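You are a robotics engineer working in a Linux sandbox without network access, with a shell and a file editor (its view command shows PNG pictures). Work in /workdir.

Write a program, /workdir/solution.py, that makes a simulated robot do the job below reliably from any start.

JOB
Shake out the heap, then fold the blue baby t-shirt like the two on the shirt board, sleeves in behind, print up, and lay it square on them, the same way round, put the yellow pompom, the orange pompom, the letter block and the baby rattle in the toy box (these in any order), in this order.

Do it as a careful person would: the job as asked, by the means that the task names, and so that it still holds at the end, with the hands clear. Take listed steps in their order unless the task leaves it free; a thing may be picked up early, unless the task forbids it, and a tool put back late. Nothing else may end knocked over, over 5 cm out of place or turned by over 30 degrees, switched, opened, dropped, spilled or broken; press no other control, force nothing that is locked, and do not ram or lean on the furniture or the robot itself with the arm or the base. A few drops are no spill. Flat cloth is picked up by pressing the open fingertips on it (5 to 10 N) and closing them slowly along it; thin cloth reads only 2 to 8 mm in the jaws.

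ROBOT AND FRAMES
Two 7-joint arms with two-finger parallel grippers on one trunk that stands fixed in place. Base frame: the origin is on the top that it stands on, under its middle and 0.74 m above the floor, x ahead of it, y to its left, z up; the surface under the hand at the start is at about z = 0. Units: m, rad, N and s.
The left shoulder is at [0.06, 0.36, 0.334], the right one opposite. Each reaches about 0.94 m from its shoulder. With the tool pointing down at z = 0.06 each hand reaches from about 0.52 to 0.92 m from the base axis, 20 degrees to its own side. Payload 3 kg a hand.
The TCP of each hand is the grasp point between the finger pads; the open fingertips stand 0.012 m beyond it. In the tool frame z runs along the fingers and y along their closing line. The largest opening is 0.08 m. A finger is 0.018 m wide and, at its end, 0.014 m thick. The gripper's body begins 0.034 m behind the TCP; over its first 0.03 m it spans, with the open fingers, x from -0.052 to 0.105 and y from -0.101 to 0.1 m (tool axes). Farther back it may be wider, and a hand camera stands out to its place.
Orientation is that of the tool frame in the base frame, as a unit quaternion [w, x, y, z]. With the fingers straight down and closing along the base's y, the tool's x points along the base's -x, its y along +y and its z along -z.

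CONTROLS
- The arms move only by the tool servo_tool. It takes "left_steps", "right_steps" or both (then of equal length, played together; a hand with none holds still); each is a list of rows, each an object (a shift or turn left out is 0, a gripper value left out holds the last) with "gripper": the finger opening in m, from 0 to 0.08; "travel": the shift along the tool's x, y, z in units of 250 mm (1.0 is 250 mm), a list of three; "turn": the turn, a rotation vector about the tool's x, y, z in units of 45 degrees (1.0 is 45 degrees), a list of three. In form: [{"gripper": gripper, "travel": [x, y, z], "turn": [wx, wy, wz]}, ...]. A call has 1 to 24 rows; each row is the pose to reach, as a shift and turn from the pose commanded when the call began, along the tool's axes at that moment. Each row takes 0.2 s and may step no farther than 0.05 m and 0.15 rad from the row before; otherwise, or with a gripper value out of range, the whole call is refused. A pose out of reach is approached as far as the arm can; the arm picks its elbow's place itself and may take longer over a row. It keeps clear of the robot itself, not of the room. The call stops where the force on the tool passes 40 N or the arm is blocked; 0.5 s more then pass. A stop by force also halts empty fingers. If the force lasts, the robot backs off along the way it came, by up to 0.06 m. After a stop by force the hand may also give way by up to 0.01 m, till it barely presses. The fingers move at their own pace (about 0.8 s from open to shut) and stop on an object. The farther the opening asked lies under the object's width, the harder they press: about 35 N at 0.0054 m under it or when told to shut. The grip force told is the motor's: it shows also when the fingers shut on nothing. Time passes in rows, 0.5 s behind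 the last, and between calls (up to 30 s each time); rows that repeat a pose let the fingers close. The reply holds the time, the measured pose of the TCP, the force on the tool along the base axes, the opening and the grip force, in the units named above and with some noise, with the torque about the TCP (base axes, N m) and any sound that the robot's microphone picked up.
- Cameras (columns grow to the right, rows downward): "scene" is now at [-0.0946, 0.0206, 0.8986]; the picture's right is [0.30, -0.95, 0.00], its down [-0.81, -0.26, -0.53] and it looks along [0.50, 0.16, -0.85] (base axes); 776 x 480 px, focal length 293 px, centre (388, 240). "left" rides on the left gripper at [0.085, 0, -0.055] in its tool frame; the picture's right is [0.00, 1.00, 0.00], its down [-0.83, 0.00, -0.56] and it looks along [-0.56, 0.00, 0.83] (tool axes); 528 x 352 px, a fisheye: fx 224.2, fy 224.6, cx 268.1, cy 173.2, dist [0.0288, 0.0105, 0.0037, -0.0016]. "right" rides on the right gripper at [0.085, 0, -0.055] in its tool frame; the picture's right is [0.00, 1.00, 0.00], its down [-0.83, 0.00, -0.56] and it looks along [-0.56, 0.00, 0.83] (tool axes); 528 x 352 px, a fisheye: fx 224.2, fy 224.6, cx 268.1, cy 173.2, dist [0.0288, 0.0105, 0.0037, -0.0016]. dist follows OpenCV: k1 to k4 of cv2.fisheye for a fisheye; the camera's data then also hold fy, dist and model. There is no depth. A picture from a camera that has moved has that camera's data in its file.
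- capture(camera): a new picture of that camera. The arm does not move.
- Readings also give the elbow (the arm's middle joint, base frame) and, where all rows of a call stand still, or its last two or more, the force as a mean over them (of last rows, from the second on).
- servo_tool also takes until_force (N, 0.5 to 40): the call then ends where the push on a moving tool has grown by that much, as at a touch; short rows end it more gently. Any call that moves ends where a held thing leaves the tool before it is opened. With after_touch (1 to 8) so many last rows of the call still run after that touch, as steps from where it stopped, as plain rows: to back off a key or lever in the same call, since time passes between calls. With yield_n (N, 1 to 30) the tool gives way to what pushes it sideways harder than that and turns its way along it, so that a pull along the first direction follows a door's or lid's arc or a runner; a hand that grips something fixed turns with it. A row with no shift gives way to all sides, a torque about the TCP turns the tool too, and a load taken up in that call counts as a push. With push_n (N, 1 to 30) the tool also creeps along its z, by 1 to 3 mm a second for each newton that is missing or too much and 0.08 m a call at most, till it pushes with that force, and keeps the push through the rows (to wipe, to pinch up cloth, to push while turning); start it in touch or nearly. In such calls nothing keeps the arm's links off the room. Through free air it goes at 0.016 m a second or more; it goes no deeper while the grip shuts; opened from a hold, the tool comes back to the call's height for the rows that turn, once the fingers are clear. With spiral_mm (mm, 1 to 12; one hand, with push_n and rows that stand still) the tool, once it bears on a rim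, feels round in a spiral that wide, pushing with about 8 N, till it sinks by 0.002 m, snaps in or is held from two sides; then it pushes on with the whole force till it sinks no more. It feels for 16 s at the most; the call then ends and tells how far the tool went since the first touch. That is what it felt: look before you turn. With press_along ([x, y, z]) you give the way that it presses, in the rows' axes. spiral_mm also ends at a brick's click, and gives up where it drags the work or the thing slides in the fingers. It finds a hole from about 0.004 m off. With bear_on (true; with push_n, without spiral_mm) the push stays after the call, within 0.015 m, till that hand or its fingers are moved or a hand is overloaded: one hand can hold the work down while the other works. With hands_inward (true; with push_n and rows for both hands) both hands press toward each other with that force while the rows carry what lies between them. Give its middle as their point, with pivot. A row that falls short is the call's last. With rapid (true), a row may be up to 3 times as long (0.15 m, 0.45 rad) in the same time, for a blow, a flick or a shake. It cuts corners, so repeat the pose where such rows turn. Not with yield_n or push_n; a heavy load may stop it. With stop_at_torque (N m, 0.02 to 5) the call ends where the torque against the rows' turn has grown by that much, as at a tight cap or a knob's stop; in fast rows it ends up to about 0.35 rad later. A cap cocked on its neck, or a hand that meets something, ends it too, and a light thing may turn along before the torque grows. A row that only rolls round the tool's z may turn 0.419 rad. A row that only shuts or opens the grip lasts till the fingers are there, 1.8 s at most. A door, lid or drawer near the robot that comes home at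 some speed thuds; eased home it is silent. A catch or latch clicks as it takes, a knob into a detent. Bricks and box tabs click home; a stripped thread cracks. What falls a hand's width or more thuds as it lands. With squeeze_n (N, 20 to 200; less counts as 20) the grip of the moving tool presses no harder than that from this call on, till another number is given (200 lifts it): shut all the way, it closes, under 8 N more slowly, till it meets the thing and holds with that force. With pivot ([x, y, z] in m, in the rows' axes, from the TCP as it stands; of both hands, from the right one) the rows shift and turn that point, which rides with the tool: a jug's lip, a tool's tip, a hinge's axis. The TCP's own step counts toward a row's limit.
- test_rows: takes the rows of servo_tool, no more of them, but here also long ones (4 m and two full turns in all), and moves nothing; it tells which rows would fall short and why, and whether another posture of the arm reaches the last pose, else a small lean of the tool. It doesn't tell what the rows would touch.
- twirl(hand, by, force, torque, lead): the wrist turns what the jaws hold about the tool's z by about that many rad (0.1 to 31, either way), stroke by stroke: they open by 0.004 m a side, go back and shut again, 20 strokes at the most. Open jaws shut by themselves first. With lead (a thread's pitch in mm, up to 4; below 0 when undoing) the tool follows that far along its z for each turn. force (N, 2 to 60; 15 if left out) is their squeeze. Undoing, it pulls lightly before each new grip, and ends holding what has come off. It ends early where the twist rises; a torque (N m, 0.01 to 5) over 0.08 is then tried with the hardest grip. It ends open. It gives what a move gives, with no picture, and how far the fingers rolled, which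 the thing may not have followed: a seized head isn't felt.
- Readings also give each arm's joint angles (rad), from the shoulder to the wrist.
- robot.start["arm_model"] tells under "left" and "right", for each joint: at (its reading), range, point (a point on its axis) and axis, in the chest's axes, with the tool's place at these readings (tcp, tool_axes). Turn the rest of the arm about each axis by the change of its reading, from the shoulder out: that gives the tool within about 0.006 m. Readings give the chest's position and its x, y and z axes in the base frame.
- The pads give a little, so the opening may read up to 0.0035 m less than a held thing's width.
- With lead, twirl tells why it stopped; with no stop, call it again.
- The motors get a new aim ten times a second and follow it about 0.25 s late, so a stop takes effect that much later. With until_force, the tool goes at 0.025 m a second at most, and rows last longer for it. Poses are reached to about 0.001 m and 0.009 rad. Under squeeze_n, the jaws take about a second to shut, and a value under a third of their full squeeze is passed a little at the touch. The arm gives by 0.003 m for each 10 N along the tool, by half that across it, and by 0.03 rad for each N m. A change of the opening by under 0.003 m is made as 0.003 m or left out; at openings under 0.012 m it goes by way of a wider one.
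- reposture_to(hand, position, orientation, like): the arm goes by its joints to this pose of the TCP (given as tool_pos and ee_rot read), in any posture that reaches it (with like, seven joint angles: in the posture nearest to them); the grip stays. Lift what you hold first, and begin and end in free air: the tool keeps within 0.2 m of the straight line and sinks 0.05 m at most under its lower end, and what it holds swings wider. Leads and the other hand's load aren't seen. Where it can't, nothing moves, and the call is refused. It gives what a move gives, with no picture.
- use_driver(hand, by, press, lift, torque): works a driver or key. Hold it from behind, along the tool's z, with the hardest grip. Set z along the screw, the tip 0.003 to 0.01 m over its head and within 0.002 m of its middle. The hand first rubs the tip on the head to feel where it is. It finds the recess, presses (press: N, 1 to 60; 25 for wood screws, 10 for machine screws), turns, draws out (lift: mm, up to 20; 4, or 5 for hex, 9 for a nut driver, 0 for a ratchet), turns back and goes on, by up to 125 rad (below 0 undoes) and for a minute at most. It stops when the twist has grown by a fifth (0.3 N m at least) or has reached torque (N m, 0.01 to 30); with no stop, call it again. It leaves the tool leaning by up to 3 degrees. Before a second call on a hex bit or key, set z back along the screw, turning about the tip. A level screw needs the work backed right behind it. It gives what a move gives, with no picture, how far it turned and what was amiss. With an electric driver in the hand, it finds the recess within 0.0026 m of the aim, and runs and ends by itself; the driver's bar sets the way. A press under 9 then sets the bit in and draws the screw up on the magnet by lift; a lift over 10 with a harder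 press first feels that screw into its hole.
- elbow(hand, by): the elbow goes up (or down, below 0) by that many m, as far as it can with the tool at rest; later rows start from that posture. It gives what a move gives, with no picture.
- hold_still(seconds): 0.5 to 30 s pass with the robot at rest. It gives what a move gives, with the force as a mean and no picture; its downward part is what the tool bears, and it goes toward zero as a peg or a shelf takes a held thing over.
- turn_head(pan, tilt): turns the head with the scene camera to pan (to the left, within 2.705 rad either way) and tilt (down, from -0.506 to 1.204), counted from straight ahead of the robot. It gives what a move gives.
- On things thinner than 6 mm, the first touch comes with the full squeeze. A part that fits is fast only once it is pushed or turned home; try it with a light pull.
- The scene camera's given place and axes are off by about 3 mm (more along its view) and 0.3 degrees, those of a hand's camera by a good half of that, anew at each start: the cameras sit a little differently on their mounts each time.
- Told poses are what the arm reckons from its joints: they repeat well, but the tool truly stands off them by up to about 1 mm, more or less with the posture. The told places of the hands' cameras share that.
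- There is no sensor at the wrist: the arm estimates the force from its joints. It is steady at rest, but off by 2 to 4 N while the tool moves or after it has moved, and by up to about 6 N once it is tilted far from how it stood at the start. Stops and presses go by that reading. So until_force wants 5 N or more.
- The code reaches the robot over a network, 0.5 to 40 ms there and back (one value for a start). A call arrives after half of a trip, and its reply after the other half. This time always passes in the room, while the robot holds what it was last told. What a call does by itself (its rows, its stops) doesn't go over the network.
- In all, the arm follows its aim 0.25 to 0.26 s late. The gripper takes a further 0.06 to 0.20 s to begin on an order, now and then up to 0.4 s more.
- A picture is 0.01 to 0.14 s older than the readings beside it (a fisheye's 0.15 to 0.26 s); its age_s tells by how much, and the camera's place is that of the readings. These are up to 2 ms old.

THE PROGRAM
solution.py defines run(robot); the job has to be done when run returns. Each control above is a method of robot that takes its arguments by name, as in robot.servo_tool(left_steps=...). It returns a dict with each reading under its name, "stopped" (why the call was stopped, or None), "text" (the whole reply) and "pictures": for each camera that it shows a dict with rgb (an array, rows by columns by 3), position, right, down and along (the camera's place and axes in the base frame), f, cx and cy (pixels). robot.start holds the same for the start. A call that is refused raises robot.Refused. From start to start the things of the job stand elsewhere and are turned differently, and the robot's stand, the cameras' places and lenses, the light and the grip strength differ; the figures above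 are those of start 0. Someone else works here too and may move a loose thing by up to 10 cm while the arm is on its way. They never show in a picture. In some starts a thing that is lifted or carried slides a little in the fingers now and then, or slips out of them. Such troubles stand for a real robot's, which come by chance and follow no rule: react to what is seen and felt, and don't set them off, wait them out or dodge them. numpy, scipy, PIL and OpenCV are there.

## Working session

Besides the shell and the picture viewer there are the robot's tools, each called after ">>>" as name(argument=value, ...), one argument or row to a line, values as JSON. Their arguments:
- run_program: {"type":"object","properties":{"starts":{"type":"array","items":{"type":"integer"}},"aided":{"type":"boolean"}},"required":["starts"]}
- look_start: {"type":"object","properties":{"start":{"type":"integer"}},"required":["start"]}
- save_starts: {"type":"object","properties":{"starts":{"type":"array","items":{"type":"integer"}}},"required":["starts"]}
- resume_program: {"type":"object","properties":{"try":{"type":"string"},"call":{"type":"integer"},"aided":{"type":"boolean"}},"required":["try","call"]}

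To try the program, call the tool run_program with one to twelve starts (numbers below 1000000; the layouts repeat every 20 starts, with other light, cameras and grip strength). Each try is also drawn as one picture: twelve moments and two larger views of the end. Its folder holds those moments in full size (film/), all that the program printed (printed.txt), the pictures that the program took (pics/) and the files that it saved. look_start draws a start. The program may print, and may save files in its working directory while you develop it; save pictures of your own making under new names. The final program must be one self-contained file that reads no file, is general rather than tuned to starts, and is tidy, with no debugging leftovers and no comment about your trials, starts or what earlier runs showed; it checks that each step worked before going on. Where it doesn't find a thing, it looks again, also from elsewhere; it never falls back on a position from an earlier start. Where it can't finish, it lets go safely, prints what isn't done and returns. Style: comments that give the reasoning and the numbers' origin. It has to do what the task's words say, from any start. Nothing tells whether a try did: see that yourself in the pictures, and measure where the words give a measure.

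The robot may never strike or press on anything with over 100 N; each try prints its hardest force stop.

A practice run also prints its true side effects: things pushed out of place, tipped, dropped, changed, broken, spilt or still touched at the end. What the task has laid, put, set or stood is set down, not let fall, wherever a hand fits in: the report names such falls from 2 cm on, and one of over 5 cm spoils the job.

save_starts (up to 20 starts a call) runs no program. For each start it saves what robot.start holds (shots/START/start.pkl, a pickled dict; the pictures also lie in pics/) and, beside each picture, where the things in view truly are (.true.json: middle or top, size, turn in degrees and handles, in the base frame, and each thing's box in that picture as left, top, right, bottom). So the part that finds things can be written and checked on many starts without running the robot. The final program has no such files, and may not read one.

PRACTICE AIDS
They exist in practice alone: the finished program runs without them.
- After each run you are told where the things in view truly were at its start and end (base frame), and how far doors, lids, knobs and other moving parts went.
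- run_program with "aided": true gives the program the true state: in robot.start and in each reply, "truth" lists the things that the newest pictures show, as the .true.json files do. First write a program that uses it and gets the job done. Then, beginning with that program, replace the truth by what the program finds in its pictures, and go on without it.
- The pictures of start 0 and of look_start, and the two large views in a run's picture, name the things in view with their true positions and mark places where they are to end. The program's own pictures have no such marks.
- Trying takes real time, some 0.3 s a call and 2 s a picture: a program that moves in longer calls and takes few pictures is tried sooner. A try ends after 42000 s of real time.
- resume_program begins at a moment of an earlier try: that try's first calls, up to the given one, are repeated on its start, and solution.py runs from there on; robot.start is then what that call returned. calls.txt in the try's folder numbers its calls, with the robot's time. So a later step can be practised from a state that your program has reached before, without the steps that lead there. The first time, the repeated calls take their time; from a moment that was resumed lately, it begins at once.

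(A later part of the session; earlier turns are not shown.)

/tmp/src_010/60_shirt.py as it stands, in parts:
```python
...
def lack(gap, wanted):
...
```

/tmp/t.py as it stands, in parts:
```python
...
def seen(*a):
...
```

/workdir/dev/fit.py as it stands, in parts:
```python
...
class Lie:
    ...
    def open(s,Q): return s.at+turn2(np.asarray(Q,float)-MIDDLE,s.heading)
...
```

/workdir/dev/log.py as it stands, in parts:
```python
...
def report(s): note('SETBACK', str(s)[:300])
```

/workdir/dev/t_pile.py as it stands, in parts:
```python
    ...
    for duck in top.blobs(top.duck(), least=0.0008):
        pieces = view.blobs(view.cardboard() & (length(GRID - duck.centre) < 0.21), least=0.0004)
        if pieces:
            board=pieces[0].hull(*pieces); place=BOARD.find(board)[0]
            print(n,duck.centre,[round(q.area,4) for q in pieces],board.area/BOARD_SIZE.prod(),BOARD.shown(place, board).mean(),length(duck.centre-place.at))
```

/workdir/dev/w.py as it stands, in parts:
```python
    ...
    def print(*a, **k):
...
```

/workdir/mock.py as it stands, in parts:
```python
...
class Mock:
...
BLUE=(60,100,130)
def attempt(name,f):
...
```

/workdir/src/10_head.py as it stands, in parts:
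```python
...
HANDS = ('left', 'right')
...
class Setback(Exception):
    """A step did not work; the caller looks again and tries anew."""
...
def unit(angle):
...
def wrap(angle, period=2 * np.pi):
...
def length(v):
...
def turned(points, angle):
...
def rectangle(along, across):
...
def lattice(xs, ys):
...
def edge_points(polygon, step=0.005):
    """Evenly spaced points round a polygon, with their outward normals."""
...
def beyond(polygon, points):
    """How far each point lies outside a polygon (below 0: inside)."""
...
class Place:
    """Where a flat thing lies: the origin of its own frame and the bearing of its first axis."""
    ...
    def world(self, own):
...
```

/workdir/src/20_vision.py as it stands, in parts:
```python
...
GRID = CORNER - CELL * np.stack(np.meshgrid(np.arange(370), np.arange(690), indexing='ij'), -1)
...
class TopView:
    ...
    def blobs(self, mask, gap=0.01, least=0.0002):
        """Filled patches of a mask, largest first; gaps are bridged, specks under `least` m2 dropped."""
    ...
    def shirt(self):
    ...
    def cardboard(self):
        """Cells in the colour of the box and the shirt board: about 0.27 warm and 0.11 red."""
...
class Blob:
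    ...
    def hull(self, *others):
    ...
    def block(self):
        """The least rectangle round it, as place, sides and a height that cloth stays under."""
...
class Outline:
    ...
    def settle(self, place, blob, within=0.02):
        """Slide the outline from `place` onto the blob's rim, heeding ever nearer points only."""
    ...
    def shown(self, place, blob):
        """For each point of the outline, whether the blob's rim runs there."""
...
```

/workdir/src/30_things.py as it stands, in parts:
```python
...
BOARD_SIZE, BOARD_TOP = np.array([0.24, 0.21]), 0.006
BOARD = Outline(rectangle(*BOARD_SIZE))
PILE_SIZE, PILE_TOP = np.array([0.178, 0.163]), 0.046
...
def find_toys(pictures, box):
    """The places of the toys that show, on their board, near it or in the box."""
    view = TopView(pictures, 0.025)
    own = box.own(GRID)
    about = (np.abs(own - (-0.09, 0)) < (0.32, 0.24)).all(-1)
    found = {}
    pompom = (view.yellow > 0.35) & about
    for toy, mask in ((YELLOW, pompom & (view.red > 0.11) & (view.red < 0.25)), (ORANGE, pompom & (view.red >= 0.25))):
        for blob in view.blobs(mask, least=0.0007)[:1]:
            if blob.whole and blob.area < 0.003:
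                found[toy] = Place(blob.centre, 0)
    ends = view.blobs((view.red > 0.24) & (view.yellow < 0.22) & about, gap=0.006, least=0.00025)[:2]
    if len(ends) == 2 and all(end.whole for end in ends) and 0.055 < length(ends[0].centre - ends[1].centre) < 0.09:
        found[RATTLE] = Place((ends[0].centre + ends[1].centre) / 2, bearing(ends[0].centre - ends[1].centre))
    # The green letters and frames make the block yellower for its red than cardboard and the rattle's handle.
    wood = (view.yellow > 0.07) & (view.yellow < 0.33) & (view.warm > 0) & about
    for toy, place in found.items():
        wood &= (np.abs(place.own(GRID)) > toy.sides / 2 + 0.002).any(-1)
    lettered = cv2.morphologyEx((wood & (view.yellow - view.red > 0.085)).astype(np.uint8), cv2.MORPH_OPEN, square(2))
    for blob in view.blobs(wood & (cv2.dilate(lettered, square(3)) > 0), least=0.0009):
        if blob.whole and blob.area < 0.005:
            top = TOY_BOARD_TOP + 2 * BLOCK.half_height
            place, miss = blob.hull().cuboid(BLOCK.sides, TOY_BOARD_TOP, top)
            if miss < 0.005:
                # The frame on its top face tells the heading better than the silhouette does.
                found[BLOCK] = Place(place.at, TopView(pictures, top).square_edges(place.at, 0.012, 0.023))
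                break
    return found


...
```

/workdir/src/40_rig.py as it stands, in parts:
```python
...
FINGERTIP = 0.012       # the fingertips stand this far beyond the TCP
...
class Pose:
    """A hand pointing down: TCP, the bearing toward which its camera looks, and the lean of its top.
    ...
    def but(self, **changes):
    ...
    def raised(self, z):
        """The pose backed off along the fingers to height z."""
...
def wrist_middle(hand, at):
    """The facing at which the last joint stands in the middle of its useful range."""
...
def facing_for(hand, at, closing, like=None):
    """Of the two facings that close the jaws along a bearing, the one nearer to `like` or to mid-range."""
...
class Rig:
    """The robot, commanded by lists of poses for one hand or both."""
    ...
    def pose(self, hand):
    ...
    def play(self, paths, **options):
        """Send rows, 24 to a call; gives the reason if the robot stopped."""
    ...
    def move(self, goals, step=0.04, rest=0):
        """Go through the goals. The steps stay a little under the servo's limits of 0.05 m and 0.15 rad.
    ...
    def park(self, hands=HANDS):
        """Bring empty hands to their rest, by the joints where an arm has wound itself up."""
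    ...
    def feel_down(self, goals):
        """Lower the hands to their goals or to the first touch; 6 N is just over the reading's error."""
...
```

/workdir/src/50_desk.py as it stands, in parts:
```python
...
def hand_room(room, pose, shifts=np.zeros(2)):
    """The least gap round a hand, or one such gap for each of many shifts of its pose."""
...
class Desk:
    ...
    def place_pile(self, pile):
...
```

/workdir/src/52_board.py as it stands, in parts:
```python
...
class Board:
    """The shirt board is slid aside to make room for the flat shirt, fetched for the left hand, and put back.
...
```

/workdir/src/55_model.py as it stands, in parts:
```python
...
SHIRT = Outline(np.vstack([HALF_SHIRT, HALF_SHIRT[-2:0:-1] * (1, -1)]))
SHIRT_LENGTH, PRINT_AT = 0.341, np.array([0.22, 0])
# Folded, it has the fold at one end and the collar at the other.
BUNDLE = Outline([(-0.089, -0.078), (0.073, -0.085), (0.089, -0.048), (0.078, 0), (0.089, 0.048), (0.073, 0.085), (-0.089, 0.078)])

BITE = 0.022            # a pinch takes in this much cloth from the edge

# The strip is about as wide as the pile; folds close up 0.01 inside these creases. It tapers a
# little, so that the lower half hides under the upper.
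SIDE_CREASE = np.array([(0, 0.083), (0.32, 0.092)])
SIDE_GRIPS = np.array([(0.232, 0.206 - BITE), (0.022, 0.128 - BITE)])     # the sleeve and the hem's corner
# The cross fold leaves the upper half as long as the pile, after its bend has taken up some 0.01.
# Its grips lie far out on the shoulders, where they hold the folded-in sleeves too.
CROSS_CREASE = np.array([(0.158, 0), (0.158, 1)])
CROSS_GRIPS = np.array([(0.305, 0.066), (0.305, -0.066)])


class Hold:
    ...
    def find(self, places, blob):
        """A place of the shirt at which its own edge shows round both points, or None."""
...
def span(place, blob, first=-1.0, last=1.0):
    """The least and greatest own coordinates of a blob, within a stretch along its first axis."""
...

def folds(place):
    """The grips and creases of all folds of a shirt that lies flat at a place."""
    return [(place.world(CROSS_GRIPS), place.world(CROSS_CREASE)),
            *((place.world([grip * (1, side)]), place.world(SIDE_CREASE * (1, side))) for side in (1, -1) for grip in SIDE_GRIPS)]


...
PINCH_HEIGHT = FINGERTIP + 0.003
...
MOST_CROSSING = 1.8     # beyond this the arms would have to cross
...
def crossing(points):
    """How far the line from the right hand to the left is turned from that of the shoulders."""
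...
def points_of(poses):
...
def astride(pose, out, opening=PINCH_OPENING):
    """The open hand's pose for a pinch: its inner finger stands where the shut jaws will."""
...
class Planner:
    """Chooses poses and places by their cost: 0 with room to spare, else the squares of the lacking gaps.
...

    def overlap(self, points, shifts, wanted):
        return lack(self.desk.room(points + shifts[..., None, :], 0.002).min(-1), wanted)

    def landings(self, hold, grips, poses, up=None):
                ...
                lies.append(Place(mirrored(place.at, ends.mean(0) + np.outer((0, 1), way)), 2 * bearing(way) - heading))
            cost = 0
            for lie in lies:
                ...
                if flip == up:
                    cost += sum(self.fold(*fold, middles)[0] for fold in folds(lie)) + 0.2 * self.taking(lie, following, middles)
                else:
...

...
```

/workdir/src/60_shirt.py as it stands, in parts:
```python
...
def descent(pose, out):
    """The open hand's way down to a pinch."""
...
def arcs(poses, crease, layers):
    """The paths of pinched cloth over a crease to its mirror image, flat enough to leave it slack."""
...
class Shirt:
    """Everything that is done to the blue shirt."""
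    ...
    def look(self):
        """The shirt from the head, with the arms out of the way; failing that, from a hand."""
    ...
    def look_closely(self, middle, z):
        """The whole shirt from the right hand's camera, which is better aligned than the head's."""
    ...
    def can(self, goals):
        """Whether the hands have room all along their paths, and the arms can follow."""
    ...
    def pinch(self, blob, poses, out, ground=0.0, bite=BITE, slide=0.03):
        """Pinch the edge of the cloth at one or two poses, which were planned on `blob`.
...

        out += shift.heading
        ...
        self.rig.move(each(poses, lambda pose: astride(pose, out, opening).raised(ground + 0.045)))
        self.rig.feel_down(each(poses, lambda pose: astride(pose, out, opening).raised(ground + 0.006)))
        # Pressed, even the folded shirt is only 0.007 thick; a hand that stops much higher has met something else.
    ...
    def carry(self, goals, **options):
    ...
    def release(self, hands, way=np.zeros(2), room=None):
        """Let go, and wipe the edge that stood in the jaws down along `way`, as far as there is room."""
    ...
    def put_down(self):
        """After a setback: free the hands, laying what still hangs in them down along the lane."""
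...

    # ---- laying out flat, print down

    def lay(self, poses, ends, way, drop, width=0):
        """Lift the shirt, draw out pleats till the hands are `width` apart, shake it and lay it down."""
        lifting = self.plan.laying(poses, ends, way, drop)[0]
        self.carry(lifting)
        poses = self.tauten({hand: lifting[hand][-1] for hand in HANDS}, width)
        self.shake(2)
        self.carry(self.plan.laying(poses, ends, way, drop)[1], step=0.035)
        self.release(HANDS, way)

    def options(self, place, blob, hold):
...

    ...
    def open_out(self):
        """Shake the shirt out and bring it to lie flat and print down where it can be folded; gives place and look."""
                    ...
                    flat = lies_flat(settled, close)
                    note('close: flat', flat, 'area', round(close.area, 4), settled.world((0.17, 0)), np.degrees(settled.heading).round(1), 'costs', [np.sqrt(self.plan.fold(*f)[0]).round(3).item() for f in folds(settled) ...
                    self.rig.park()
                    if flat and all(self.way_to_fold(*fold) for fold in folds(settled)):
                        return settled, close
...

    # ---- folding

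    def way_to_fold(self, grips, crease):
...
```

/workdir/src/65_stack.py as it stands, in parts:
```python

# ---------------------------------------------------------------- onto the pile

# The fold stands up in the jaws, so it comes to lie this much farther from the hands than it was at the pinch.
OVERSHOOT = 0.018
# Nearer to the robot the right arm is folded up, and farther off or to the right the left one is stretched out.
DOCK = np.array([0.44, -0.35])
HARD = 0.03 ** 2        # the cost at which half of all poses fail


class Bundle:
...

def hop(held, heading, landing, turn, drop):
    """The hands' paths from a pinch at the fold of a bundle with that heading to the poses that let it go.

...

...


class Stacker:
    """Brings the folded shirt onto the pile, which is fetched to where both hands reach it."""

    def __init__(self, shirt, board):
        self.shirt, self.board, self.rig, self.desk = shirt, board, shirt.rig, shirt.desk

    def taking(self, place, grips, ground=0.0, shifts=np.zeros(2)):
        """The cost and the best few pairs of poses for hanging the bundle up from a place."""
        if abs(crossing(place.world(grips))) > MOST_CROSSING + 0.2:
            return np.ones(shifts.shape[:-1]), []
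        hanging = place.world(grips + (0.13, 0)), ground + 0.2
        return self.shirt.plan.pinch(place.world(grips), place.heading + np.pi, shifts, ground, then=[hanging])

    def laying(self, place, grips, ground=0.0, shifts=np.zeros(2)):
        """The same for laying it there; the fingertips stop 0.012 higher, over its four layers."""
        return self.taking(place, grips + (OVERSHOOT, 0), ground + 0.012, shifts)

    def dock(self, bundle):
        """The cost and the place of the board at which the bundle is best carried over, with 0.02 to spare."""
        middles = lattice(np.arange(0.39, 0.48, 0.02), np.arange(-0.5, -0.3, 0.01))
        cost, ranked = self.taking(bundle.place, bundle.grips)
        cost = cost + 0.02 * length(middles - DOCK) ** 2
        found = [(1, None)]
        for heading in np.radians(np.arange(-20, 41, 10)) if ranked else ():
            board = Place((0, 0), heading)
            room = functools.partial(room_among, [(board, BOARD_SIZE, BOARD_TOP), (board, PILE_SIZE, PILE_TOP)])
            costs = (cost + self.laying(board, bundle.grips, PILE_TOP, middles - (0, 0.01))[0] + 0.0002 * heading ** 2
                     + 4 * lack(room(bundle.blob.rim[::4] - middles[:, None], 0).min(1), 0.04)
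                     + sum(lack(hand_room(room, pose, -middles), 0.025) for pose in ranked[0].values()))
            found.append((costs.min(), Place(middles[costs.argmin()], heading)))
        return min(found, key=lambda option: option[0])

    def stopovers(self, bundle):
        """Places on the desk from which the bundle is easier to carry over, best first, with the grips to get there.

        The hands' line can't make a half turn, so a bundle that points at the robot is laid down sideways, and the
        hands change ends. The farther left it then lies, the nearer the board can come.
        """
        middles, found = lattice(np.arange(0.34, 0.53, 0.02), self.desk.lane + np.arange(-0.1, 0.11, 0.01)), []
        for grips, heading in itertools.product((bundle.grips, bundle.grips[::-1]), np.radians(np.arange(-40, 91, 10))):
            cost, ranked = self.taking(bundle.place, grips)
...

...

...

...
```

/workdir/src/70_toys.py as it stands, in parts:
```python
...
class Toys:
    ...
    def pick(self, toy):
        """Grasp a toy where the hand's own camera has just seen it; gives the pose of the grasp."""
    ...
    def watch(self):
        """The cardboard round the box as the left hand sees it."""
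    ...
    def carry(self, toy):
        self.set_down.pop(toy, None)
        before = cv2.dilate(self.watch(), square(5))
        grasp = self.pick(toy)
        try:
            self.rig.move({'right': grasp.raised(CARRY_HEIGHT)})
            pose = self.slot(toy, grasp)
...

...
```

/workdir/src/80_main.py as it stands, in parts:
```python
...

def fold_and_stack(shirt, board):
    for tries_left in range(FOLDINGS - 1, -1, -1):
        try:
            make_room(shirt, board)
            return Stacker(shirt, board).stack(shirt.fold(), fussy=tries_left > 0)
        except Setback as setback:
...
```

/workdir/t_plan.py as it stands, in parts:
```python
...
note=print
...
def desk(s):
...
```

```bash
cd /workdir; python3 - <<'E'
import re
def sub(f,a,b,cnt=1):
    s=open(f).read(); assert a in s,(f,a); open(f,'w').write(s.replace(a,b,cnt))
f='src/30_things.py'
sub(f,'''        pieces = view.blobs(view.cardboard() & (length(GRID - duck.centre) < 0.21), least=0.0004)
        board = pieces[0].hull(*pieces) if pieces else None
        if board and 0.7 < board.area / BOARD_SIZE.prod() < 1.3:
            place = BOARD.find(board)[0]
            if BOARD.shown(place, board).mean() > 0.55 and length(duck.centre - place.at) < 0.07:''',
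'''        pieces = view.blobs(view.cardboard() & (length(GRID - duck.centre) < 0.21), least=0.0001)
        board = pieces[0].hull(*pieces) if pieces and duck.centre[1] < 0 else None
        if board and 0.55 < board.area / BOARD_SIZE.prod() < 1.3:
            place = BOARD.find(board)[0]
            if BOARD.shown(place, board).mean() > 0.5 and length(duck.centre - place.at) < 0.07:''')
sub(f,'''        if blob.whole and blob.area < 0.005:
            top''','''        # Grain on the box's walls passes the same test in specks only.
        if blob.whole and blob.area < 0.005 and lettered[blob.mask].mean() > 0.5:
            top''')
f='src/70_toys.py'
sub(f,'''        self.set_down.pop(toy, None)
        before = cv2.dilate(self.watch(), square(5))
        grasp = self.pick(toy)
''','''        before = cv2.dilate(self.watch(), square(5))
        grasp = self.pick(toy)
        self.set_down.pop(toy, None)
''')

f='src/55_model.py'
sub(f,'''# The strip is about as wide as the pile; folds close up 0.01 inside these creases. It tapers a
# little, so that the lower half hides under the upper.
SIDE_CREASE = np.array([(0, 0.083), (0.32, 0.092)])''','''# Folded edges lie 0.003 outside their creases, and the strip widens by 0.01 in the cross fold and the hop; so
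# these creases give the pile's width. They taper a little, so that the lower half hides under the upper.
SIDE_CREASE = np.array([(0, 0.071), (0.32, 0.076)])''')
sub(f,'''# The cross fold leaves the upper half as long as the pile, after its bend has taken up some 0.01.
# Its grips lie far out on the shoulders, where they hold the folded-in sleeves too.
CROSS_CREASE = np.array([(0.158, 0), (0.158, 1)])
CROSS_GRIPS = np.array([(0.305, 0.066), (0.305, -0.066)])
''','''# Counted from the strip's middle: the cross fold that leaves the upper half as long as the pile, and where
# the middle of the bundle then lies, after its bend has taken up some 0.03.
CROSS_CREASE, BUNDLE_AT = np.array([(-0.0125, 0), (-0.0125, 1)]), np.array([-0.113, 0])
# The bundle's fold stands up in the jaws, so it comes to lie this much farther from the hands than it was at the pinch.
OVERSHOOT = 0.018
''')
sub(f,'''def folds(place):
    """The grips and creases of all folds of a shirt that lies flat at a place."""
    return [(place.world(CROSS_GRIPS), place.world(CROSS_CREASE)),
            *((place.world([grip * (1, side)]), place.world(SIDE_CREASE * (1, side))) for side in (1, -1) for grip in SIDE_GRIPS)]
''','''def side_folds(place):
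    """The grips and creases for turning in the sides of a shirt that lies flat at a place."""
    return [(place.world([grip * (1, side)]), place.world(SIDE_CREASE * (1, side))) for side in (1, -1) for grip in SIDE_GRIPS]
''')
sub(f,'''                    cost += sum(self.fold(*fold, middles)[0] for fold in folds(lie)) + 0.2 * self.taking(lie, following, middles)''',
'''                    cost += (sum(self.fold(*fold, middles)[0] for fold in side_folds(lie)) + 0.2 * self.taking(lie, following, middles)
                             + 0.00005 * wrap(heading - np.radians(200)) ** 2)''')
sub(f,'''    def overlap(self, points, shifts, wanted):''','''    def hanging_up(self, place, grips, ground=0.0, shifts=np.zeros(2)):
        """The cost and the best few pairs of poses for hanging the bundle up by its fold."""
        if abs(crossing(place.world(grips))) > MOST_CROSSING:
            return np.ones(shifts.shape[:-1]), []
        return self.pinch(place.world(grips), place.heading + np.pi, shifts, ground, then=[(place.world(grips + (0.13, 0)), ground + 0.2)])

    def stacking(self, place, grips, shifts=np.zeros(2)):
        """The same for laying it on the pile; the fingertips stop 0.012 higher, over its four layers."""
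        return self.hanging_up(place, grips + (OVERSHOOT, 0), PILE_TOP + 0.012, shifts)

    def waiting(self, place, grips, shifts):
        """The cost of the bundle's lying at a place; the pile can be brought to 0.28 on its right."""
        return self.hanging_up(place, grips, 0.0, shifts)[0] + self.stacking(Place(place.at - (0, 0.28), 0.15), grips, shifts)[0]

    def overlap(self, points, shifts, wanted):''')

f='src/60_shirt.py'
s=open(f).read()
i=s.index('    # ---- folding\n')
s=s[:i].rstrip()+'\n'
s=s.replace('''for f in folds(settled)])''','''for f in side_folds(settled)])''').replace('for fold in folds(settled)','for fold in side_folds(settled)')
s=s.replace('''    # ---- laying out flat, print down
''','''    # ---- laying out flat, print down

    def way_to_fold(self, grips, crease):
        """The best poses from which the arms can carry points over a crease, and the edge's bearing; or None."""
        _, ranked, out = self.plan.fold(grips, crease)
        for poses in ranked:
            over = arcs(poses, crease, 3)
            if self.can({hand: descent(pose, out) + over[hand] for hand, pose in poses.items()}):
                return poses, out
        return None
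''')
s=s.replace("astride(pose, out, opening).raised(ground + 0.006)))","astride(pose, out, opening).raised(ground + 0.008)))")
open(f,'w').write(s)

open('src/62_fold.py','w').write('''

# ---------------------------------------------------------------- folding

class Piece:
    """The shirt, partly or wholly folded, as a hand's camera sees it from above; its place is its middle."""

    def __init__(self, blob, place):
        low, high = span(place, blob)
        self.blob, self.place, self.sides = blob, Place(place.world((low + high) / 2), place.heading), high - low
        self.fill = blob.area / self.sides.prod()

    def grips_at(self, along, inset):
        """Two points near its sides; with the collar away from the robot, the left hand has the first."""
        low, high = span(self.place, self.blob, along - 0.02, along + 0.02)[:, 1]
        return np.array([(along, high - inset), (along, low + inset)])

    def outline(self):
        """Points round it and round the body of a hand that stands on it."""
        return edge_points(rectangle(*np.maximum(self.sides, 0.2)), 0.03)[0]


class Strip(Piece):
    """The shirt with its sides turned in. It is folded across with its collar toward the robot."""

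    HEADINGS, SEEN_FROM = np.radians(np.arange(170, 231, 10)), 0.42

    def __init__(self, blob, heading):
        place = Place(blob.centre, heading)
        for _ in range(3):
            own = place.own(blob.points)
            slope, aside = np.polyfit(*own[np.abs(own[:, 0]) < 0.12].T, 1)
            place = Place(place.world((0, aside)), place.heading + np.arctan(slope))
        super().__init__(blob, place)
        note('strip', self.place.at, np.degrees(self.place.heading).round(1), 'sides', self.sides, 'fill', round(self.fill, 2))
        if self.sides[0] < SHIRT_LENGTH - 0.04 or self.sides[1] > PILE_SIZE[1] + 0.03:
            raise Setback('the shirt does not lie in a straight strip')
        # Far out on the shoulders the jaws hold the folded-in sleeves too.
        self.grips = self.grips_at(self.sides[0] / 2 - 0.04, 0.011)

    def cost(self, plan, place, shifts):
        grips = np.array([(BITE - PILE_SIZE[0] / 2, side * (self.sides[1] / 2 - 0.012)) for side in (1, -1)])
        return (plan.fold(place.world(self.grips), place.world(CROSS_CREASE), shifts)[0]
                + 0.5 * plan.waiting(Place(place.world(BUNDLE_AT), place.heading + np.pi), grips, shifts))


class Bundle(Piece):
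    """The folded shirt. It is carried over with its collar away from the robot, as the pile lies."""

    HEADINGS, SEEN_FROM = np.radians(np.arange(-10, 51, 10)), 0.274

    def __init__(self, blob, _heading=None):
        duck = GRID[blob.view.duck() & blob.mask]
        if len(duck) < 100:
            raise Setback('the print of the folded shirt does not show')
        # The print lies toward the fold, away from the collar.
        sides = blob.block()[0].heading + np.arange(4) * np.pi / 2
        super().__init__(blob, BUNDLE.settle(Place(blob.centre, sides[(unit(sides) @ (blob.centre - duck.mean(0))).argmax()]), blob))
        self.duck = self.place.own(duck.mean(0))
        # It keeps its shape when it hangs from both ends of its fold.
        self.grips, self.drop = self.grips_at(BITE - self.sides[0] / 2, 0.014), self.sides[0] - BITE
        note('bundle', self.place.at, np.degrees(self.place.heading).round(1), 'sides', self.sides, 'fill', round(self.fill, 2), 'duck', self.duck, len(duck), 'grips', self.grips[:, 1])

    def cost(self, plan, place, shifts):
        return plan.waiting(place, self.grips, shifts)

    def neat(self, slack):
        """Of the pile's size, filling its rectangle but for neck and shoulders, and with the print in the middle."""
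        return np.abs(self.sides - PILE_SIZE).max() < slack and self.fill > 0.85 and abs(self.duck[1]) < 0.02

    def lies_on(self, pile):
        """Whether it lies square on the pile; the job allows edges 0.025 inside the pile's or 0.015 over them."""
        over = span(pile, self.blob) * [[-1], [1]] - PILE_SIZE / 2
        note('over', over.ravel(), 'turn', np.degrees(wrap(self.place.heading - pile.heading)).round(1))
        return -0.022 < over.min() and over.max() < 0.014 and abs(wrap(self.place.heading - pile.heading)) < 0.17


class Folder:
    """Folds the flat shirt, and slides it to where two hands close together can work on it."""

    def __init__(self, shirt):
        self.shirt, self.rig, self.desk, self.plan = shirt, shirt.rig, shirt.desk, shirt.plan

    def look_at(self, kind, place):
        return kind(self.shirt.look_closely(place.at, kind.SEEN_FROM), place.heading)

    def slide(self, piece, goal):
        """Slide it toward a place under both fingertips; cloth holds better to them and to itself than to the desk.

        A stroke turns by 1.4 rad at most, which the wrist can always do. Gives the place where it should now be.
        """
        start, turn = piece.place, wrap(goal.heading - piece.place.heading)
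        swerves, places = lattice(*2 * [np.arange(-0.12, 0.121, 0.004)]), [start]
        for t in np.linspace(0, 1.4 / max(abs(turn), 1.4), 7)[1:]:
            place = Place(start.at + t * (goal.at - start.at), start.heading + t * turn)
            costs = 50 * self.plan.overlap(place.world(piece.outline()), swerves, 0.012) + length(swerves) ** 2
            places.append(Place(place.at + swerves[costs.argmin()], place.heading))
        # The fingertips stand on the turned-in sides, which are equally thick.
        facing = facing_for('right', start.at, start.heading + np.pi / 2, like=wrist_middle('right', places[3].at) - places[3].heading + start.heading)
        way = [Pose(place.at, PINCH_HEIGHT, facing + place.heading - start.heading, 0.08) for place in places]
        note('slide cloth to', places[-1].at, np.degrees(places[-1].heading).round(), 'goal', goal.at, np.degrees(goal.heading).round())
        self.rig.move({'right': [way[0].raised(0.14), way[0].raised(0.055)]})
        self.rig.feel_down({'right': way[0].raised(0.009)})
        z = self.rig.pose('right').z
        if z > FINGERTIP + 0.02:
            raise Setback('the hand did not get down onto the shirt')
        self.rig.play(self.rig.paths({'right': [pose.but(z=z) for pose in way[:1] + way]}, 0.02, 0.1), push_n=7)
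        self.rig.move({'right': self.rig.pose('right').raised(0.1)})
        return places[-1]

    def bring(self, piece, slack):
        """Slide it till its place costs no more than `slack` over the best; gives it as last seen."""
        middles = lattice(np.arange(0.3, 0.53, 0.01), self.desk.lane + np.arange(-0.12, 0.11, 0.01))
        for _ in range(5):
            found = []
            for heading in piece.HEADINGS:
                place = Place((0, 0), heading)
                costs = piece.cost(self.plan, place, middles) + self.plan.overlap(place.world(piece.outline()), middles, 0.02)
                found.append((costs.min() + 0.00003 * wrap(heading - piece.place.heading) ** 2, Place(middles[costs.argmin()], heading)))
            least, goal = min(found, key=lambda option: option[0])
            note('bring costs', np.sqrt([piece.cost(self.plan, piece.place, np.zeros(2)), least]))
            if piece.cost(self.plan, piece.place, np.zeros(2)) < least + slack:
                break
            piece = self.look_at(type(piece), self.slide(piece, goal))
        return piece

    def turn_over(self, blob, grips, crease, layers, bite):
        """Carry points of the shirt's edge over a crease; gives whether that was done."""
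        try:
            way = self.shirt.way_to_fold(grips, crease)
            if way is None:
                raise Setback('the arms cannot make the next fold')
            note('fold leans', [round(float(p.lean @ unit(p.facing)), 2) for p in way[0].values()])
            poses, corrected = self.shirt.pinch(blob, *way, bite=bite, slide=0.01)
            self.shirt.carry(arcs(poses, corrected(crease), layers), step=0.03)
        except Setback as setback:
            report(setback)
            self.shirt.put_down()
            return False
        self.shirt.release(list(poses), -unit(way[1]))
        return True

    def fold_side(self, place, blob, side, layers):
        """Turn a side in by its sleeve, then by whatever still stands out; gives the last look."""
        for first in (0.17, 0.012, 0.012, 0.012, 0.012, 1):
            rim = place.own(blob.rim) * (1, side)
            over = rim[:, 1] - np.interp(rim[:, 0], *SIDE_CREASE.T)
            note('side', side, 'edges', np.array([rim[(rim[:, 0] > a) & (rim[:, 0] < a + 0.04), 1].max(initial=0) for a in np.arange(0, 0.3, 0.04)]))
            if over.max() < 0.012:
                return blob
            over[rim[:, 0] < first] = 0
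            if over.max() >= 0.012:
                bite = min(BITE, 0.55 * over.max())
                grip = (rim[over.argmax()] - (0, bite)) * (1, side)
                self.turn_over(blob, place.world([grip]), place.world(SIDE_CREASE * (1, side)), layers, bite)
                blob = self.shirt.look_closely(place.world((SHIRT_LENGTH / 2, 0)), Strip.SEEN_FROM)
                # Turning a side in shifts the rest by less than 0.01.
                if np.abs(beyond(blob.polygon, place.world(KEEL))).max() > 0.022:
                    raise Setback('the shirt is not where it was left')
        raise Setback('a side of the shirt did not fold in straight')

    def fold(self):
        """Fold both sides in behind, then the collar down over the hem, which turns the print up; gives the bundle."""
        place, blob = self.shirt.open_out()
        for layers, side in enumerate((1, -1), 2):
            blob = self.fold_side(place, blob, side, layers)
        strip = Strip(blob, place.heading)
        for slack in (0.015 ** 2, 0.008 ** 2, 0.008 ** 2):
            strip = self.bring(strip, slack)
            self.rig.park()
            if self.turn_over(strip.blob, strip.place.world(strip.grips), strip.place.world(CROSS_CREASE), 4, 0.028):
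                self.rig.park(['left'])
                return self.look_at(Bundle, Place(strip.place.world(BUNDLE_AT), strip.place.heading + np.pi))
            strip = self.look_at(Strip, strip.place)
        raise Setback('the shirt did not fold across')
''')
sub('src/55_model.py','''SHIRT_LENGTH, PRINT_AT = 0.341, np.array([0.22, 0])
''','''SHIRT_LENGTH, PRINT_AT = 0.341, np.array([0.22, 0])
KEEL = np.array([(0, 0), (0.341, 0.045), (0.341, -0.045)])     # points of the edge that no side fold moves
''')

f='src/65_stack.py'
s=open(f).read()
hop=s[s.index('def hop('):s.index('class Stacker')]
open(f,'w').write('''

# ---------------------------------------------------------------- onto the pile

# Nearer to the robot the right arm is folded up, and farther off or to the right the left one is stretched out.
DOCK = np.array([0.44, -0.35])


'''+hop+'''class Stacker:
    """Brings the folded shirt onto the pile, which is fetched to where both hands reach it."""

    def __init__(self, folder, board):
        self.folder, self.board, self.shirt = folder, board, folder.shirt
        self.rig, self.desk, self.plan = folder.rig, folder.desk, folder.plan

    def dock(self, bundle):
        """The place of the board at which the bundle is best carried over, with 0.02 to spare."""
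        middles, found = lattice(np.arange(0.39, 0.48, 0.02), np.arange(-0.5, -0.3, 0.01)), []
        takes = self.plan.hanging_up(bundle.place, bundle.grips)[1]
        for heading in np.radians(np.arange(-20, 41, 10)):
            board = Place((0, 0), heading)
            room = functools.partial(room_among, [(board, BOARD_SIZE, BOARD_TOP), (board, PILE_SIZE, PILE_TOP)])
            costs = (self.plan.stacking(board, bundle.grips, middles - (0, 0.01))[0] + 0.02 * length(middles - DOCK) ** 2
                     + 0.0002 * heading ** 2 + 4 * lack(room(bundle.blob.rim[::4] - middles[:, None], 0).min(1), 0.04)
                     + sum(lack(hand_room(room, pose, -middles), 0.025) for take in takes[:1] for pose in take.values()))
            found.append((costs.min(), Place(middles[costs.argmin()], heading)))
        note('dock cost', np.sqrt(min(f[0] for f in found)).round(3))
        return min(found, key=lambda option: option[0])[1]

    def carry_over(self, bundle):
        """Hang the bundle up by its fold and lay it on the pile."""
        self.rig.park()
        start, goal, grips, ground = bundle.place, self.desk.pile, bundle.grips, self.desk.ground(bundle.place.at)
        turn = wrap(goal.heading - start.heading)
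        takes, lays = self.plan.hanging_up(start, grips, ground)[1], self.plan.stacking(goal, grips)[1]
        for take, landing in itertools.product(takes[:4], lays[:3]):
            paths = hop(take, start.heading, landing, turn, bundle.drop)
            if self.shirt.can({hand: descent(take[hand], start.heading + np.pi) + paths[hand] for hand in HANDS}):
                break
        else:
            raise Setback('the arms cannot carry the folded shirt over')
        note('hop to', goal.at, np.degrees(goal.heading).round(), 'leans', [round(float(length(p.lean)), 2) for p in (*take.values(), *landing.values())], 'costs', np.sqrt([self.plan.hanging_up(start, grips, ground)[0], self.plan.stacking(goal, grips)[0]]))
        held, corrected = self.shirt.pinch(bundle.blob, take, start.heading + np.pi, ground, slide=0.01)
        # A hand that has got hold beside its point lets go as far beside it.
        for hand, slid in zip(HANDS, turned(points_of(held) - corrected(points_of(take)), turn)):
            note('slid', slid)
            landing[hand].at += slid
        self.shirt.carry(hop(held, start.heading, landing, turn, bundle.drop), step=0.03)
        self.shirt.release(HANDS, -unit(goal.heading))
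        self.rig.park(['left'])

    def stack(self, bundle, fussy):
        """Bring the bundle to lie square on the pile. If `fussy`, an untidy one is a setback at once."""
        slack = 0.02 ** 2
        for _ in range(5):
            on_pile = self.desk.ground(bundle.place.at) > 0
            square = on_pile and bundle.lies_on(self.board.find())
            # The job allows 0.025 on the size; hanging may widen the bundle by 0.01.
            if not bundle.neat(0.024 if on_pile else 0.02) and (fussy or square):
                raise Setback('the shirt is not folded neatly')
            if square:
                return
            try:
                if not on_pile:
                    bundle = self.folder.bring(bundle, slack)
                    self.board.slide(self.dock(bundle), 0.022, bundle.blob.block())
                    bundle = self.folder.look_at(Bundle, bundle.place)
                self.carry_over(bundle)
                place = self.desk.pile
            except Setback as setback:
                report(setback)
                self.shirt.put_down()
                place, slack = Place(self.shirt.look().centre, 0), 0.008 ** 2
            bundle = self.folder.look_at(Bundle, place)
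        raise Setback('the folded shirt does not come to lie square on the pile')
''')
sub('src/80_main.py','''def fold_and_stack(shirt, board):
    for tries_left''','''def fold_and_stack(shirt, board):
    folder = Folder(shirt)
    for tries_left''')
sub('src/80_main.py','Stacker(shirt, board).stack(shirt.fold(), fussy','Stacker(folder, board).stack(folder.fold(), fussy')
E
python3 dev/t_pile.py | head -0; python3 t_things.py | cut -c1-230; sed -n 1,25p t_plan.py | cut -c1-220
```

```text
 0 | box 0,-3/0 y -1,-2 o -0,-2 r -3,-3/0 b -2,-5/3
 1 | box -1,2/-1 y -2,3 o -3,2 r -5,2/-0 b -5,-1/-0
 2 | box -0,-2/0 y -2,-1 o -2,-1 r -4,-2/-1 b -5,-3/4
 3 | box 0,-9/1 y -0,-7 o -1,-7 r -3,-8/-0 b -2,-11/3
 4 | box 10,3/-1 y 7,4 o 7,3 r 5,3/-0 b 6,2/2
 5 | box 14,4/-1 y 11,5 o 10,5 r 9,4/-1 b 9,5/3
 6 | box -4,-1/0 y -4,0 o -4,-0 r -6,-1/-0 b -5,-1/-1
 7 | box NONE y -8,-1 o -7,-0 r -11,-1/-1 b -10,-2/1
 8 | box -2,8/1 y -4,9 o -4,9 r -6,8/-1 b -5,7/-1
 9 | box -2,-4/0 y -1,-3 o -1,-3 r -4,-3/-0 b -3,-5/-2
10 | box -3,-0/0 y -4,-0 o -4,0 r -6,-0/-0 b -8,-2/2
11 | box -7,-3/0 y -5,-2 o -6,-2 r -9,-1/-1 b -9,-3/-2
12 | box 3,-0/0 y 1,3 o -1,2 r -1,1/-0 b -1,1/2
13 | box 2,-1/0 y 2,0 o 0,-0 r -2,-1/-1 b 0,-0/3
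14 | box -4,3/1 y -5,2 o -5,3 r -7,2/-0 b -10,-0/2
15 | box 2,-1/1 y 1,-1 o 1,-1 r -1,-1/0 b -1,-1/1
16 | box -1,1/0 y -2,2 o -2,2 r -4,1/-0 b -5,-1/-1
17 | box -7,2/0 y -7,1 o -7,1 r -10,1/0 b -9,-2/0
18 | box 3,-2/0 y 4,-1 o 3,-1 r 0,-1/-0 b 0,-3/-3
19 | box 1,-1/-1 y -2,-1 o -1,-1 r -3,-1/-1 b -3,-1/-1
import os,glob,sys,time,json; os.chdir('/tmp')
for f in sorted(glob.glob('/workdir/src/[1-7]*.py')): exec(open(f).read())
sys.path.insert(0,'/workdir'); import common as C
note=print
PT={0:(0.449,-0.544,3),2:(0.387,-0.342,5),3:(0.483,-0.539,11),5:(0.427,-0.523,-4),7:(0.488,-0.461,37),8:(0.452,-0.326,31),9:(0.444,-0.567,31),10:(0.378,-0.373,-26),11:(0.419,-0.535,29),12:(0.428,-0.46,13),14:(0.396,-0.51
def desk(s):
    T=json.load(open(f'/workdir/shots/{s}/pics/000_scene.true.json'))['things']
    tb=[t for t in T if t['name']=='toy box' and 'centre' in t][0]
    return Desk(Place(tb['centre'][:2],np.radians(tb['yaw']+90)),Place(PT[s][:2],np.radians(PT[s][2])),[t for t in T if t['name']=='sewing tub'][0]['centre'][1]-0.139)
if __name__=='__main__':
  fmt=lambda c,p:f'{np.sqrt(c)*1000:2.0f} {p.world((0.17,0))[0]:.2f},{p.world((0.17,0))[1]:5.2f} {np.degrees(p.heading):3.0f}'
  for s in map(int,sys.argv[1:]):
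    d=desk(s); P=Planner(d); out=f'{s:2d} lane {d.lane:.2f}'; t=time.time()
    far=min(d.wall-0.11,0.65); poses={'left':Pose((far-0.41,d.lane+0.12),0.36,-np.pi/2),'right':Pose((far-0.03,d.lane+0.12),0.36,0)}
    hold=Hold((0.235,0.19),(0.235,-0.19)); c,p,_,_=P.landings(hold,hold.grips,poses,(0,1))[0]; out+=' stretch '+fmt(c,p)
    for flip in (0,1):
        o=[(c+l[0],l[1],crossing(l[2])) for c,poses,grips in P.takings(p,HEM) for l in P.landings(HEM,grips,poses,[flip])[:1]]
        c,q,x=min(o,key=lambda o:o[0]); out+=f' | {fmt(c,q)} x{np.degrees(x):4.0f} fold {np.sqrt(P.folding(q))*1000:2.0f} re {np.sqrt(min(t[0] for t in P.takings(q,HEM)))*1000:2.0f}'
    print(out,round(time.time()-t,1),flush=True)Exception ignored on flushing sys.stdout:
BrokenPipeError: [Errno 32] Broken pipe
```

```bash
cd /workdir; cat > dev/t_mock.py <<'E'
exec(open('/workdir/mock.py').read())
import time
YEL=(230,200,50)
for st in map(int,sys.argv[1:]):
    M=Mock(st); g=Rig(M); d=desk(st); B=Board(g,d); d.place_pile(B.aside()); S=Shirt(g,d); F=Folder(S); K=Stacker(F,B); print('== start',st,'lane',d.lane,'wall',d.wall)
    P=Place((0.3,d.lane-0.22),np.radians(25))
    M.poly=[(P.world(SHIRT.polygon),BLUE)]
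    if st==0: 
        blob=S.look_closely(P.world((0.17,0)),0.42); attempt('side',lambda:F.fold_side(P,blob,1,2))
    def show(place,kind):
        M.poly=[(place.world(rectangle(0.332,0.154)),BLUE)] if kind is Strip else [(place.world(BUNDLE.polygon),BLUE),(place.world(rectangle(0.05,0.05)-(0.03,0)),YEL)]
    real=F.slide
    def slide(piece,goal):
        p=real(piece,goal); show(p,type(piece)); return p
    F.slide=slide
    Q=Place(P.world((0.17,0)),P.heading); show(Q,Strip); t=time.time()
    s=attempt('bring',lambda:F.bring(F.look_at(Strip,Q),0.015**2)); print(time.time()-t)
    attempt('cross',lambda:F.turn_over(s.blob,s.place.world(s.grips),s.place.world(CROSS_CREASE),4,0.028))
    Q=Place(s.place.world(BUNDLE_AT),s.place.heading+np.pi); show(Q,Bundle); M.z=0.008
    b=attempt('bring',lambda:F.bring(F.look_at(Bundle,Q),0.02**2))
    d.place_pile(K.dock(b)); attempt('hop',lambda:K.carry_over(b))
E
python3 dev/t_mock.py 0 5 11 2>&1 | cut -c1-200
```

```text
== start 0 lane -0.11200000000000002 wall 0.7769999999999999
side 1 edges [0.129 0.129 0.13  0.131 0.19  0.21  0.212 0.156]
fold leans [0.0]
side 1 edges [0.128 0.129 0.13  0.131 0.189 0.208 0.212 0.157]
fold leans [0.0]
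side 1 edges [0.128 0.129 0.13  0.131 0.189 0.208 0.212 0.157]
fold leans [0.0]
side 1 edges [0.128 0.129 0.13  0.131 0.189 0.208 0.212 0.157]
fold leans [0.0]
side 1 edges [0.128 0.129 0.13  0.131 0.189 0.208 0.212 0.157]
fold leans [0.0]
side 1 edges [0.128 0.129 0.13  0.131 0.189 0.208 0.212 0.157]
setback side a side of the shirt did not fold in straight
strip [ 0.454 -0.26 ] 25.0 sides [0.329 0.154] fill 1.01
bring costs [0.735 0.028]
slide cloth to [ 0.428 -0.222] -55.0 goal [ 0.4   -0.182] 220.0
strip [ 0.428 -0.222] -55.2 sides [0.329 0.154] fill 1.01
bring costs [0.72  0.025]
slide cloth to [ 0.411 -0.184] -135.0 goal [ 0.41  -0.182] 220.0
strip [ 0.411 -0.184] -135.5 sides [0.329 0.154] fill 1.01
bring costs [0.027 0.023]
OK bring 27.3 s
3.4549431800842285
fold leans [-0.32, -0.24]
OK cross 15.6 s
bundle [ 0.491 -0.106] 44.5 sides [0.175 0.166] fill 0.98 duck [-0.028 -0.   ] 650 grips [ 0.065 -0.065]
bring costs [0.021 0.018]
OK bring 3.7 s
dock cost 0.015
hop to [ 0.45 -0.4 ] 10.0 leans [0.32, 0.0, 0.24, 0.32] costs [0.024 0.013]
slid [-0. -0.]
slid [-0. -0.]
OK hop 27.1 s
== start 5 lane -0.13400000000000004 wall 0.721
strip [ 0.454 -0.282] 25.0 sides [0.329 0.154] fill 1.01
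bring costs [0.751 0.035]
slide cloth to [ 0.425 -0.233] -55.0 goal [ 0.39  -0.174] 210.0
strip [ 0.425 -0.232] -55.2 sides [0.329 0.154] fill 1.01
bring costs [0.723 0.032]
slide cloth to [ 0.395 -0.183] -135.0 goal [ 0.39  -0.174] 210.0
strip [ 0.396 -0.183] -135.5 sides [0.329 0.154] fill 1.01
bring costs [0.044 0.031]
slide cloth to [ 0.39  -0.174] -150.0 goal [ 0.39  -0.174] 210.0
strip [ 0.39  -0.174] -149.8 sides [0.33  0.154] fill 1.01
bring costs [0.031 0.031]
OK bring 38.4 s
4.570630311965942
fold leans [0.0, -0.32]
OK cross 16.0 s
bundle [ 0.487 -0.118] 30.2 sides [0.175 0.166] fill 0.98 duck [-0.029  0.   ] 660 grips [ 0.065 -0.065]
bring costs [0.021 0.018]
OK bring 3.5 s
dock cost 0.018
hop to [ 0.39 -0.42] 0.0 leans [0.24, 0.32, 0.32, 0.24] costs [0.017 0.013]
slid [-0.002 -0.   ]
slid [-0.002 -0.   ]
OK hop 26.7 s
== start 11 lane -0.16000000000000003 wall 0.778
strip [ 0.454 -0.308] 25.0 sides [0.329 0.154] fill 1.01
bring costs [0.772 0.032]
slide cloth to [ 0.433 -0.246] -55.0 goal [ 0.41 -0.18] 220.0
strip [ 0.433 -0.246] -55.1 sides [0.329 0.154] fill 1.01
bring costs [0.732 0.029]
slide cloth to [ 0.411 -0.184] -135.0 goal [ 0.41 -0.18] 220.0
strip [ 0.411 -0.184] -135.3 sides [0.329 0.153] fill 1.01
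bring costs [0.031 0.028]
OK bring 29.1 s
2.127681016921997
fold leans [0.0, -0.32]
OK cross 15.6 s
bundle [ 0.491 -0.105] 44.7 sides [0.175 0.166] fill 0.98 duck [-0.029  0.   ] 649 grips [ 0.065 -0.065]
bring costs [0.021 0.018]
OK bring 3.7 s
dock cost 0.015
hop to [ 0.45 -0.4 ] 10.0 leans [0.32, 0.0, 0.24, 0.32] costs [0.024 0.013]
slid [-0.002 -0.   ]
slid [-0. -0.]
OK hop 27.1 s
```

```bash
cd /workdir; cat > dev/t_cross.py <<'E'
exec(open('/workdir/mock.py').read())
for st in map(int,sys.argv[1:]):
    M=Mock(st); g=Rig(M); d=desk(st); B=Board(g,d); d.place_pile(B.aside()); P=Planner(d); print('== start',st,'lane',d.lane,'wall',d.wall)
    xs,ys=np.arange(0.36,0.51,0.02),np.arange(-0.3,-0.07,0.02); m=lattice(xs,ys)
    grips=np.array([(0.126,0.066),(0.126,-0.066)]); out=edge_points(rectangle(0.332,0.2),0.03)[0]
    maps=[]
    for h in (180,195,210,225):
        p=Place((0,0),np.radians(h))
        c=P.fold(p.world(grips),p.world(CROSS_CREASE),m)[0]+P.overlap(p.world(out),m,0.02)
        maps.append(np.sqrt(c).reshape(len(ys),len(xs))*1000)
    print('      ',' | '.join(' '.join(f'{x*100:2.0f}' for x in xs) for _ in maps))
    for k,y in enumerate(ys): print(f'{y:.2f} ',' | '.join(' '.join(f'{min(v,99):2.0f}' for v in mp[k]) for mp in maps))
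E
python3 dev/t_cross.py 5 11
```

```text
== start 5 lane -0.13400000000000004 wall 0.721
       36 38 40 42 44 46 48 50 | 36 38 40 42 44 46 48 50 | 36 38 40 42 44 46 48 50 | 36 38 40 42 44 46 48 50
-0.30  99 99 99 83 51 32 99 99 | 99 99 50 21 15 57 99 99 | 99 93 54 35 29 46 95 99 | 99 75 53 46 40 35 56 99
-0.28  99 99 99 88 60 36 99 99 | 99 99 48 22 16 57 99 99 | 99 93 47 25 20 45 95 99 | 96 55 39 33 30 32 56 99
-0.26  99 99 99 77 55 40 99 99 | 99 94 57 26 17 57 99 99 | 99 93 45 21 17 44 95 99 | 86 53 38 32 28 29 55 99
-0.24  99 99 88 64 49 40 99 99 | 99 95 62 31 18 57 99 99 | 99 78 43 17 14 44 95 99 | 86 47 35 29 25 27 54 99
-0.22  99 99 72 53 42 36 99 99 | 99 99 67 35 19 57 99 99 | 99 44 23 15 13 44 95 99 | 85 45 32 26 22 26 54 99
-0.20  99 92 57 46 37 34 99 99 | 99 99 70 38 20 56 99 99 | 83 45 26 22 34 66 99 99 | 84 43 43 43 46 55 78 99
-0.18  74 57 48 41 33 31 99 99 | 99 94 74 44 30 67 99 99 | 65 39 25 21 34 66 99 99 | 84 42 51 63 68 77 99 99
-0.16  55 47 41 34 27 29 99 99 | 99 77 72 44 32 69 99 99 | 72 51 46 44 49 71 99 99 | 52 62 63 63 68 77 99 99
-0.14  59 53 48 43 37 35 99 99 | 89 85 67 40 32 69 99 99 | 83 66 63 62 66 90 99 99 | 41 84 84 99 99 99 99 99
-0.12  74 67 59 50 40 39 99 99 | 72 76 59 36 31 69 99 99 | 82 70 65 65 71 94 99 99 | 45 87 88 99 99 99 99 99
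-0.10  66 59 53 45 35 37 99 99 | 94 85 70 60 58 85 99 99 | 99 99 99 99 99 99 99 99 | 92 99 99 99 99 99 99 99
-0.08  57 53 45 38 32 36 99 99 | 98 87 78 74 73 96 99 99 | 99 99 99 99 99 99 99 99 | 99 99 99 99 99 99 99 99
== start 11 lane -0.16000000000000003 wall 0.778
       36 38 40 42 44 46 48 50 | 36 38 40 42 44 46 48 50 | 36 38 40 42 44 46 48 50 | 36 38 40 42 44 46 48 50
-0.30  99 99 99 83 51 24 18 21 | 99 99 50 21 15 13 13 18 | 99 93 48 29 23 17 13 15 | 99 58 41 35 29 24 21 21
-0.28  99 99 99 88 60 30 18 14 | 99 99 48 22 16 13 13 18 | 99 93 47 25 20 15 13 15 | 96 55 39 33 28 23 20 20
-0.26  99 99 99 77 55 34 19 14 | 99 94 57 26 17 13 13 18 | 99 93 45 21 16 13 13 15 | 86 53 38 32 26 22 19 19
-0.24  99 99 88 64 49 34 19 14 | 99 95 62 31 18 14 13 18 | 99 78 43 17 14 13 13 15 | 86 47 35 29 24 20 18 19
-0.22  99 99 72 53 42 30 19 14 | 99 99 67 35 19 14 13 18 | 99 50 34 23 21 21 21 21 | 85 45 33 29 26 25 25 31
-0.20  99 92 57 46 37 26 19 14 | 99 99 71 38 20 15 13 18 | 96 45 26 22 21 21 21 36 | 84 43 31 27 25 57 57 62
-0.18  74 57 48 41 33 23 17 13 | 99 99 72 41 32 29 29 31 | 65 39 25 21 21 21 29 36 | 85 42 29 36 37 58 64 69
-0.16  58 50 44 38 30 23 16 13 | 99 84 69 39 32 29 29 31 | 62 34 58 60 60 60 59 65 | 54 48 38 45 83 83 83 88
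-0.14  71 69 67 57 46 34 30 29 | 89 72 60 39 31 29 29 31 | 64 44 64 67 67 66 63 69 | 49 47 49 52 89 89 99 99
-0.12  65 59 59 50 40 32 30 29 | 81 73 62 44 36 34 33 35 | 67 70 78 77 77 75 74 81 | 99 99 99 99 99 99 99 99
-0.10  55 52 53 45 35 31 29 29 | 99 98 80 71 69 67 67 68 | 99 99 99 99 99 99 99 99 | 99 99 99 99 99 99 99 99
-0.08  51 52 49 43 38 36 35 35 | 99 99 86 82 72 79 79 79 | 99 99 99 99 99 99 99 99 | 99 99 99 99 99 99 99 99
```

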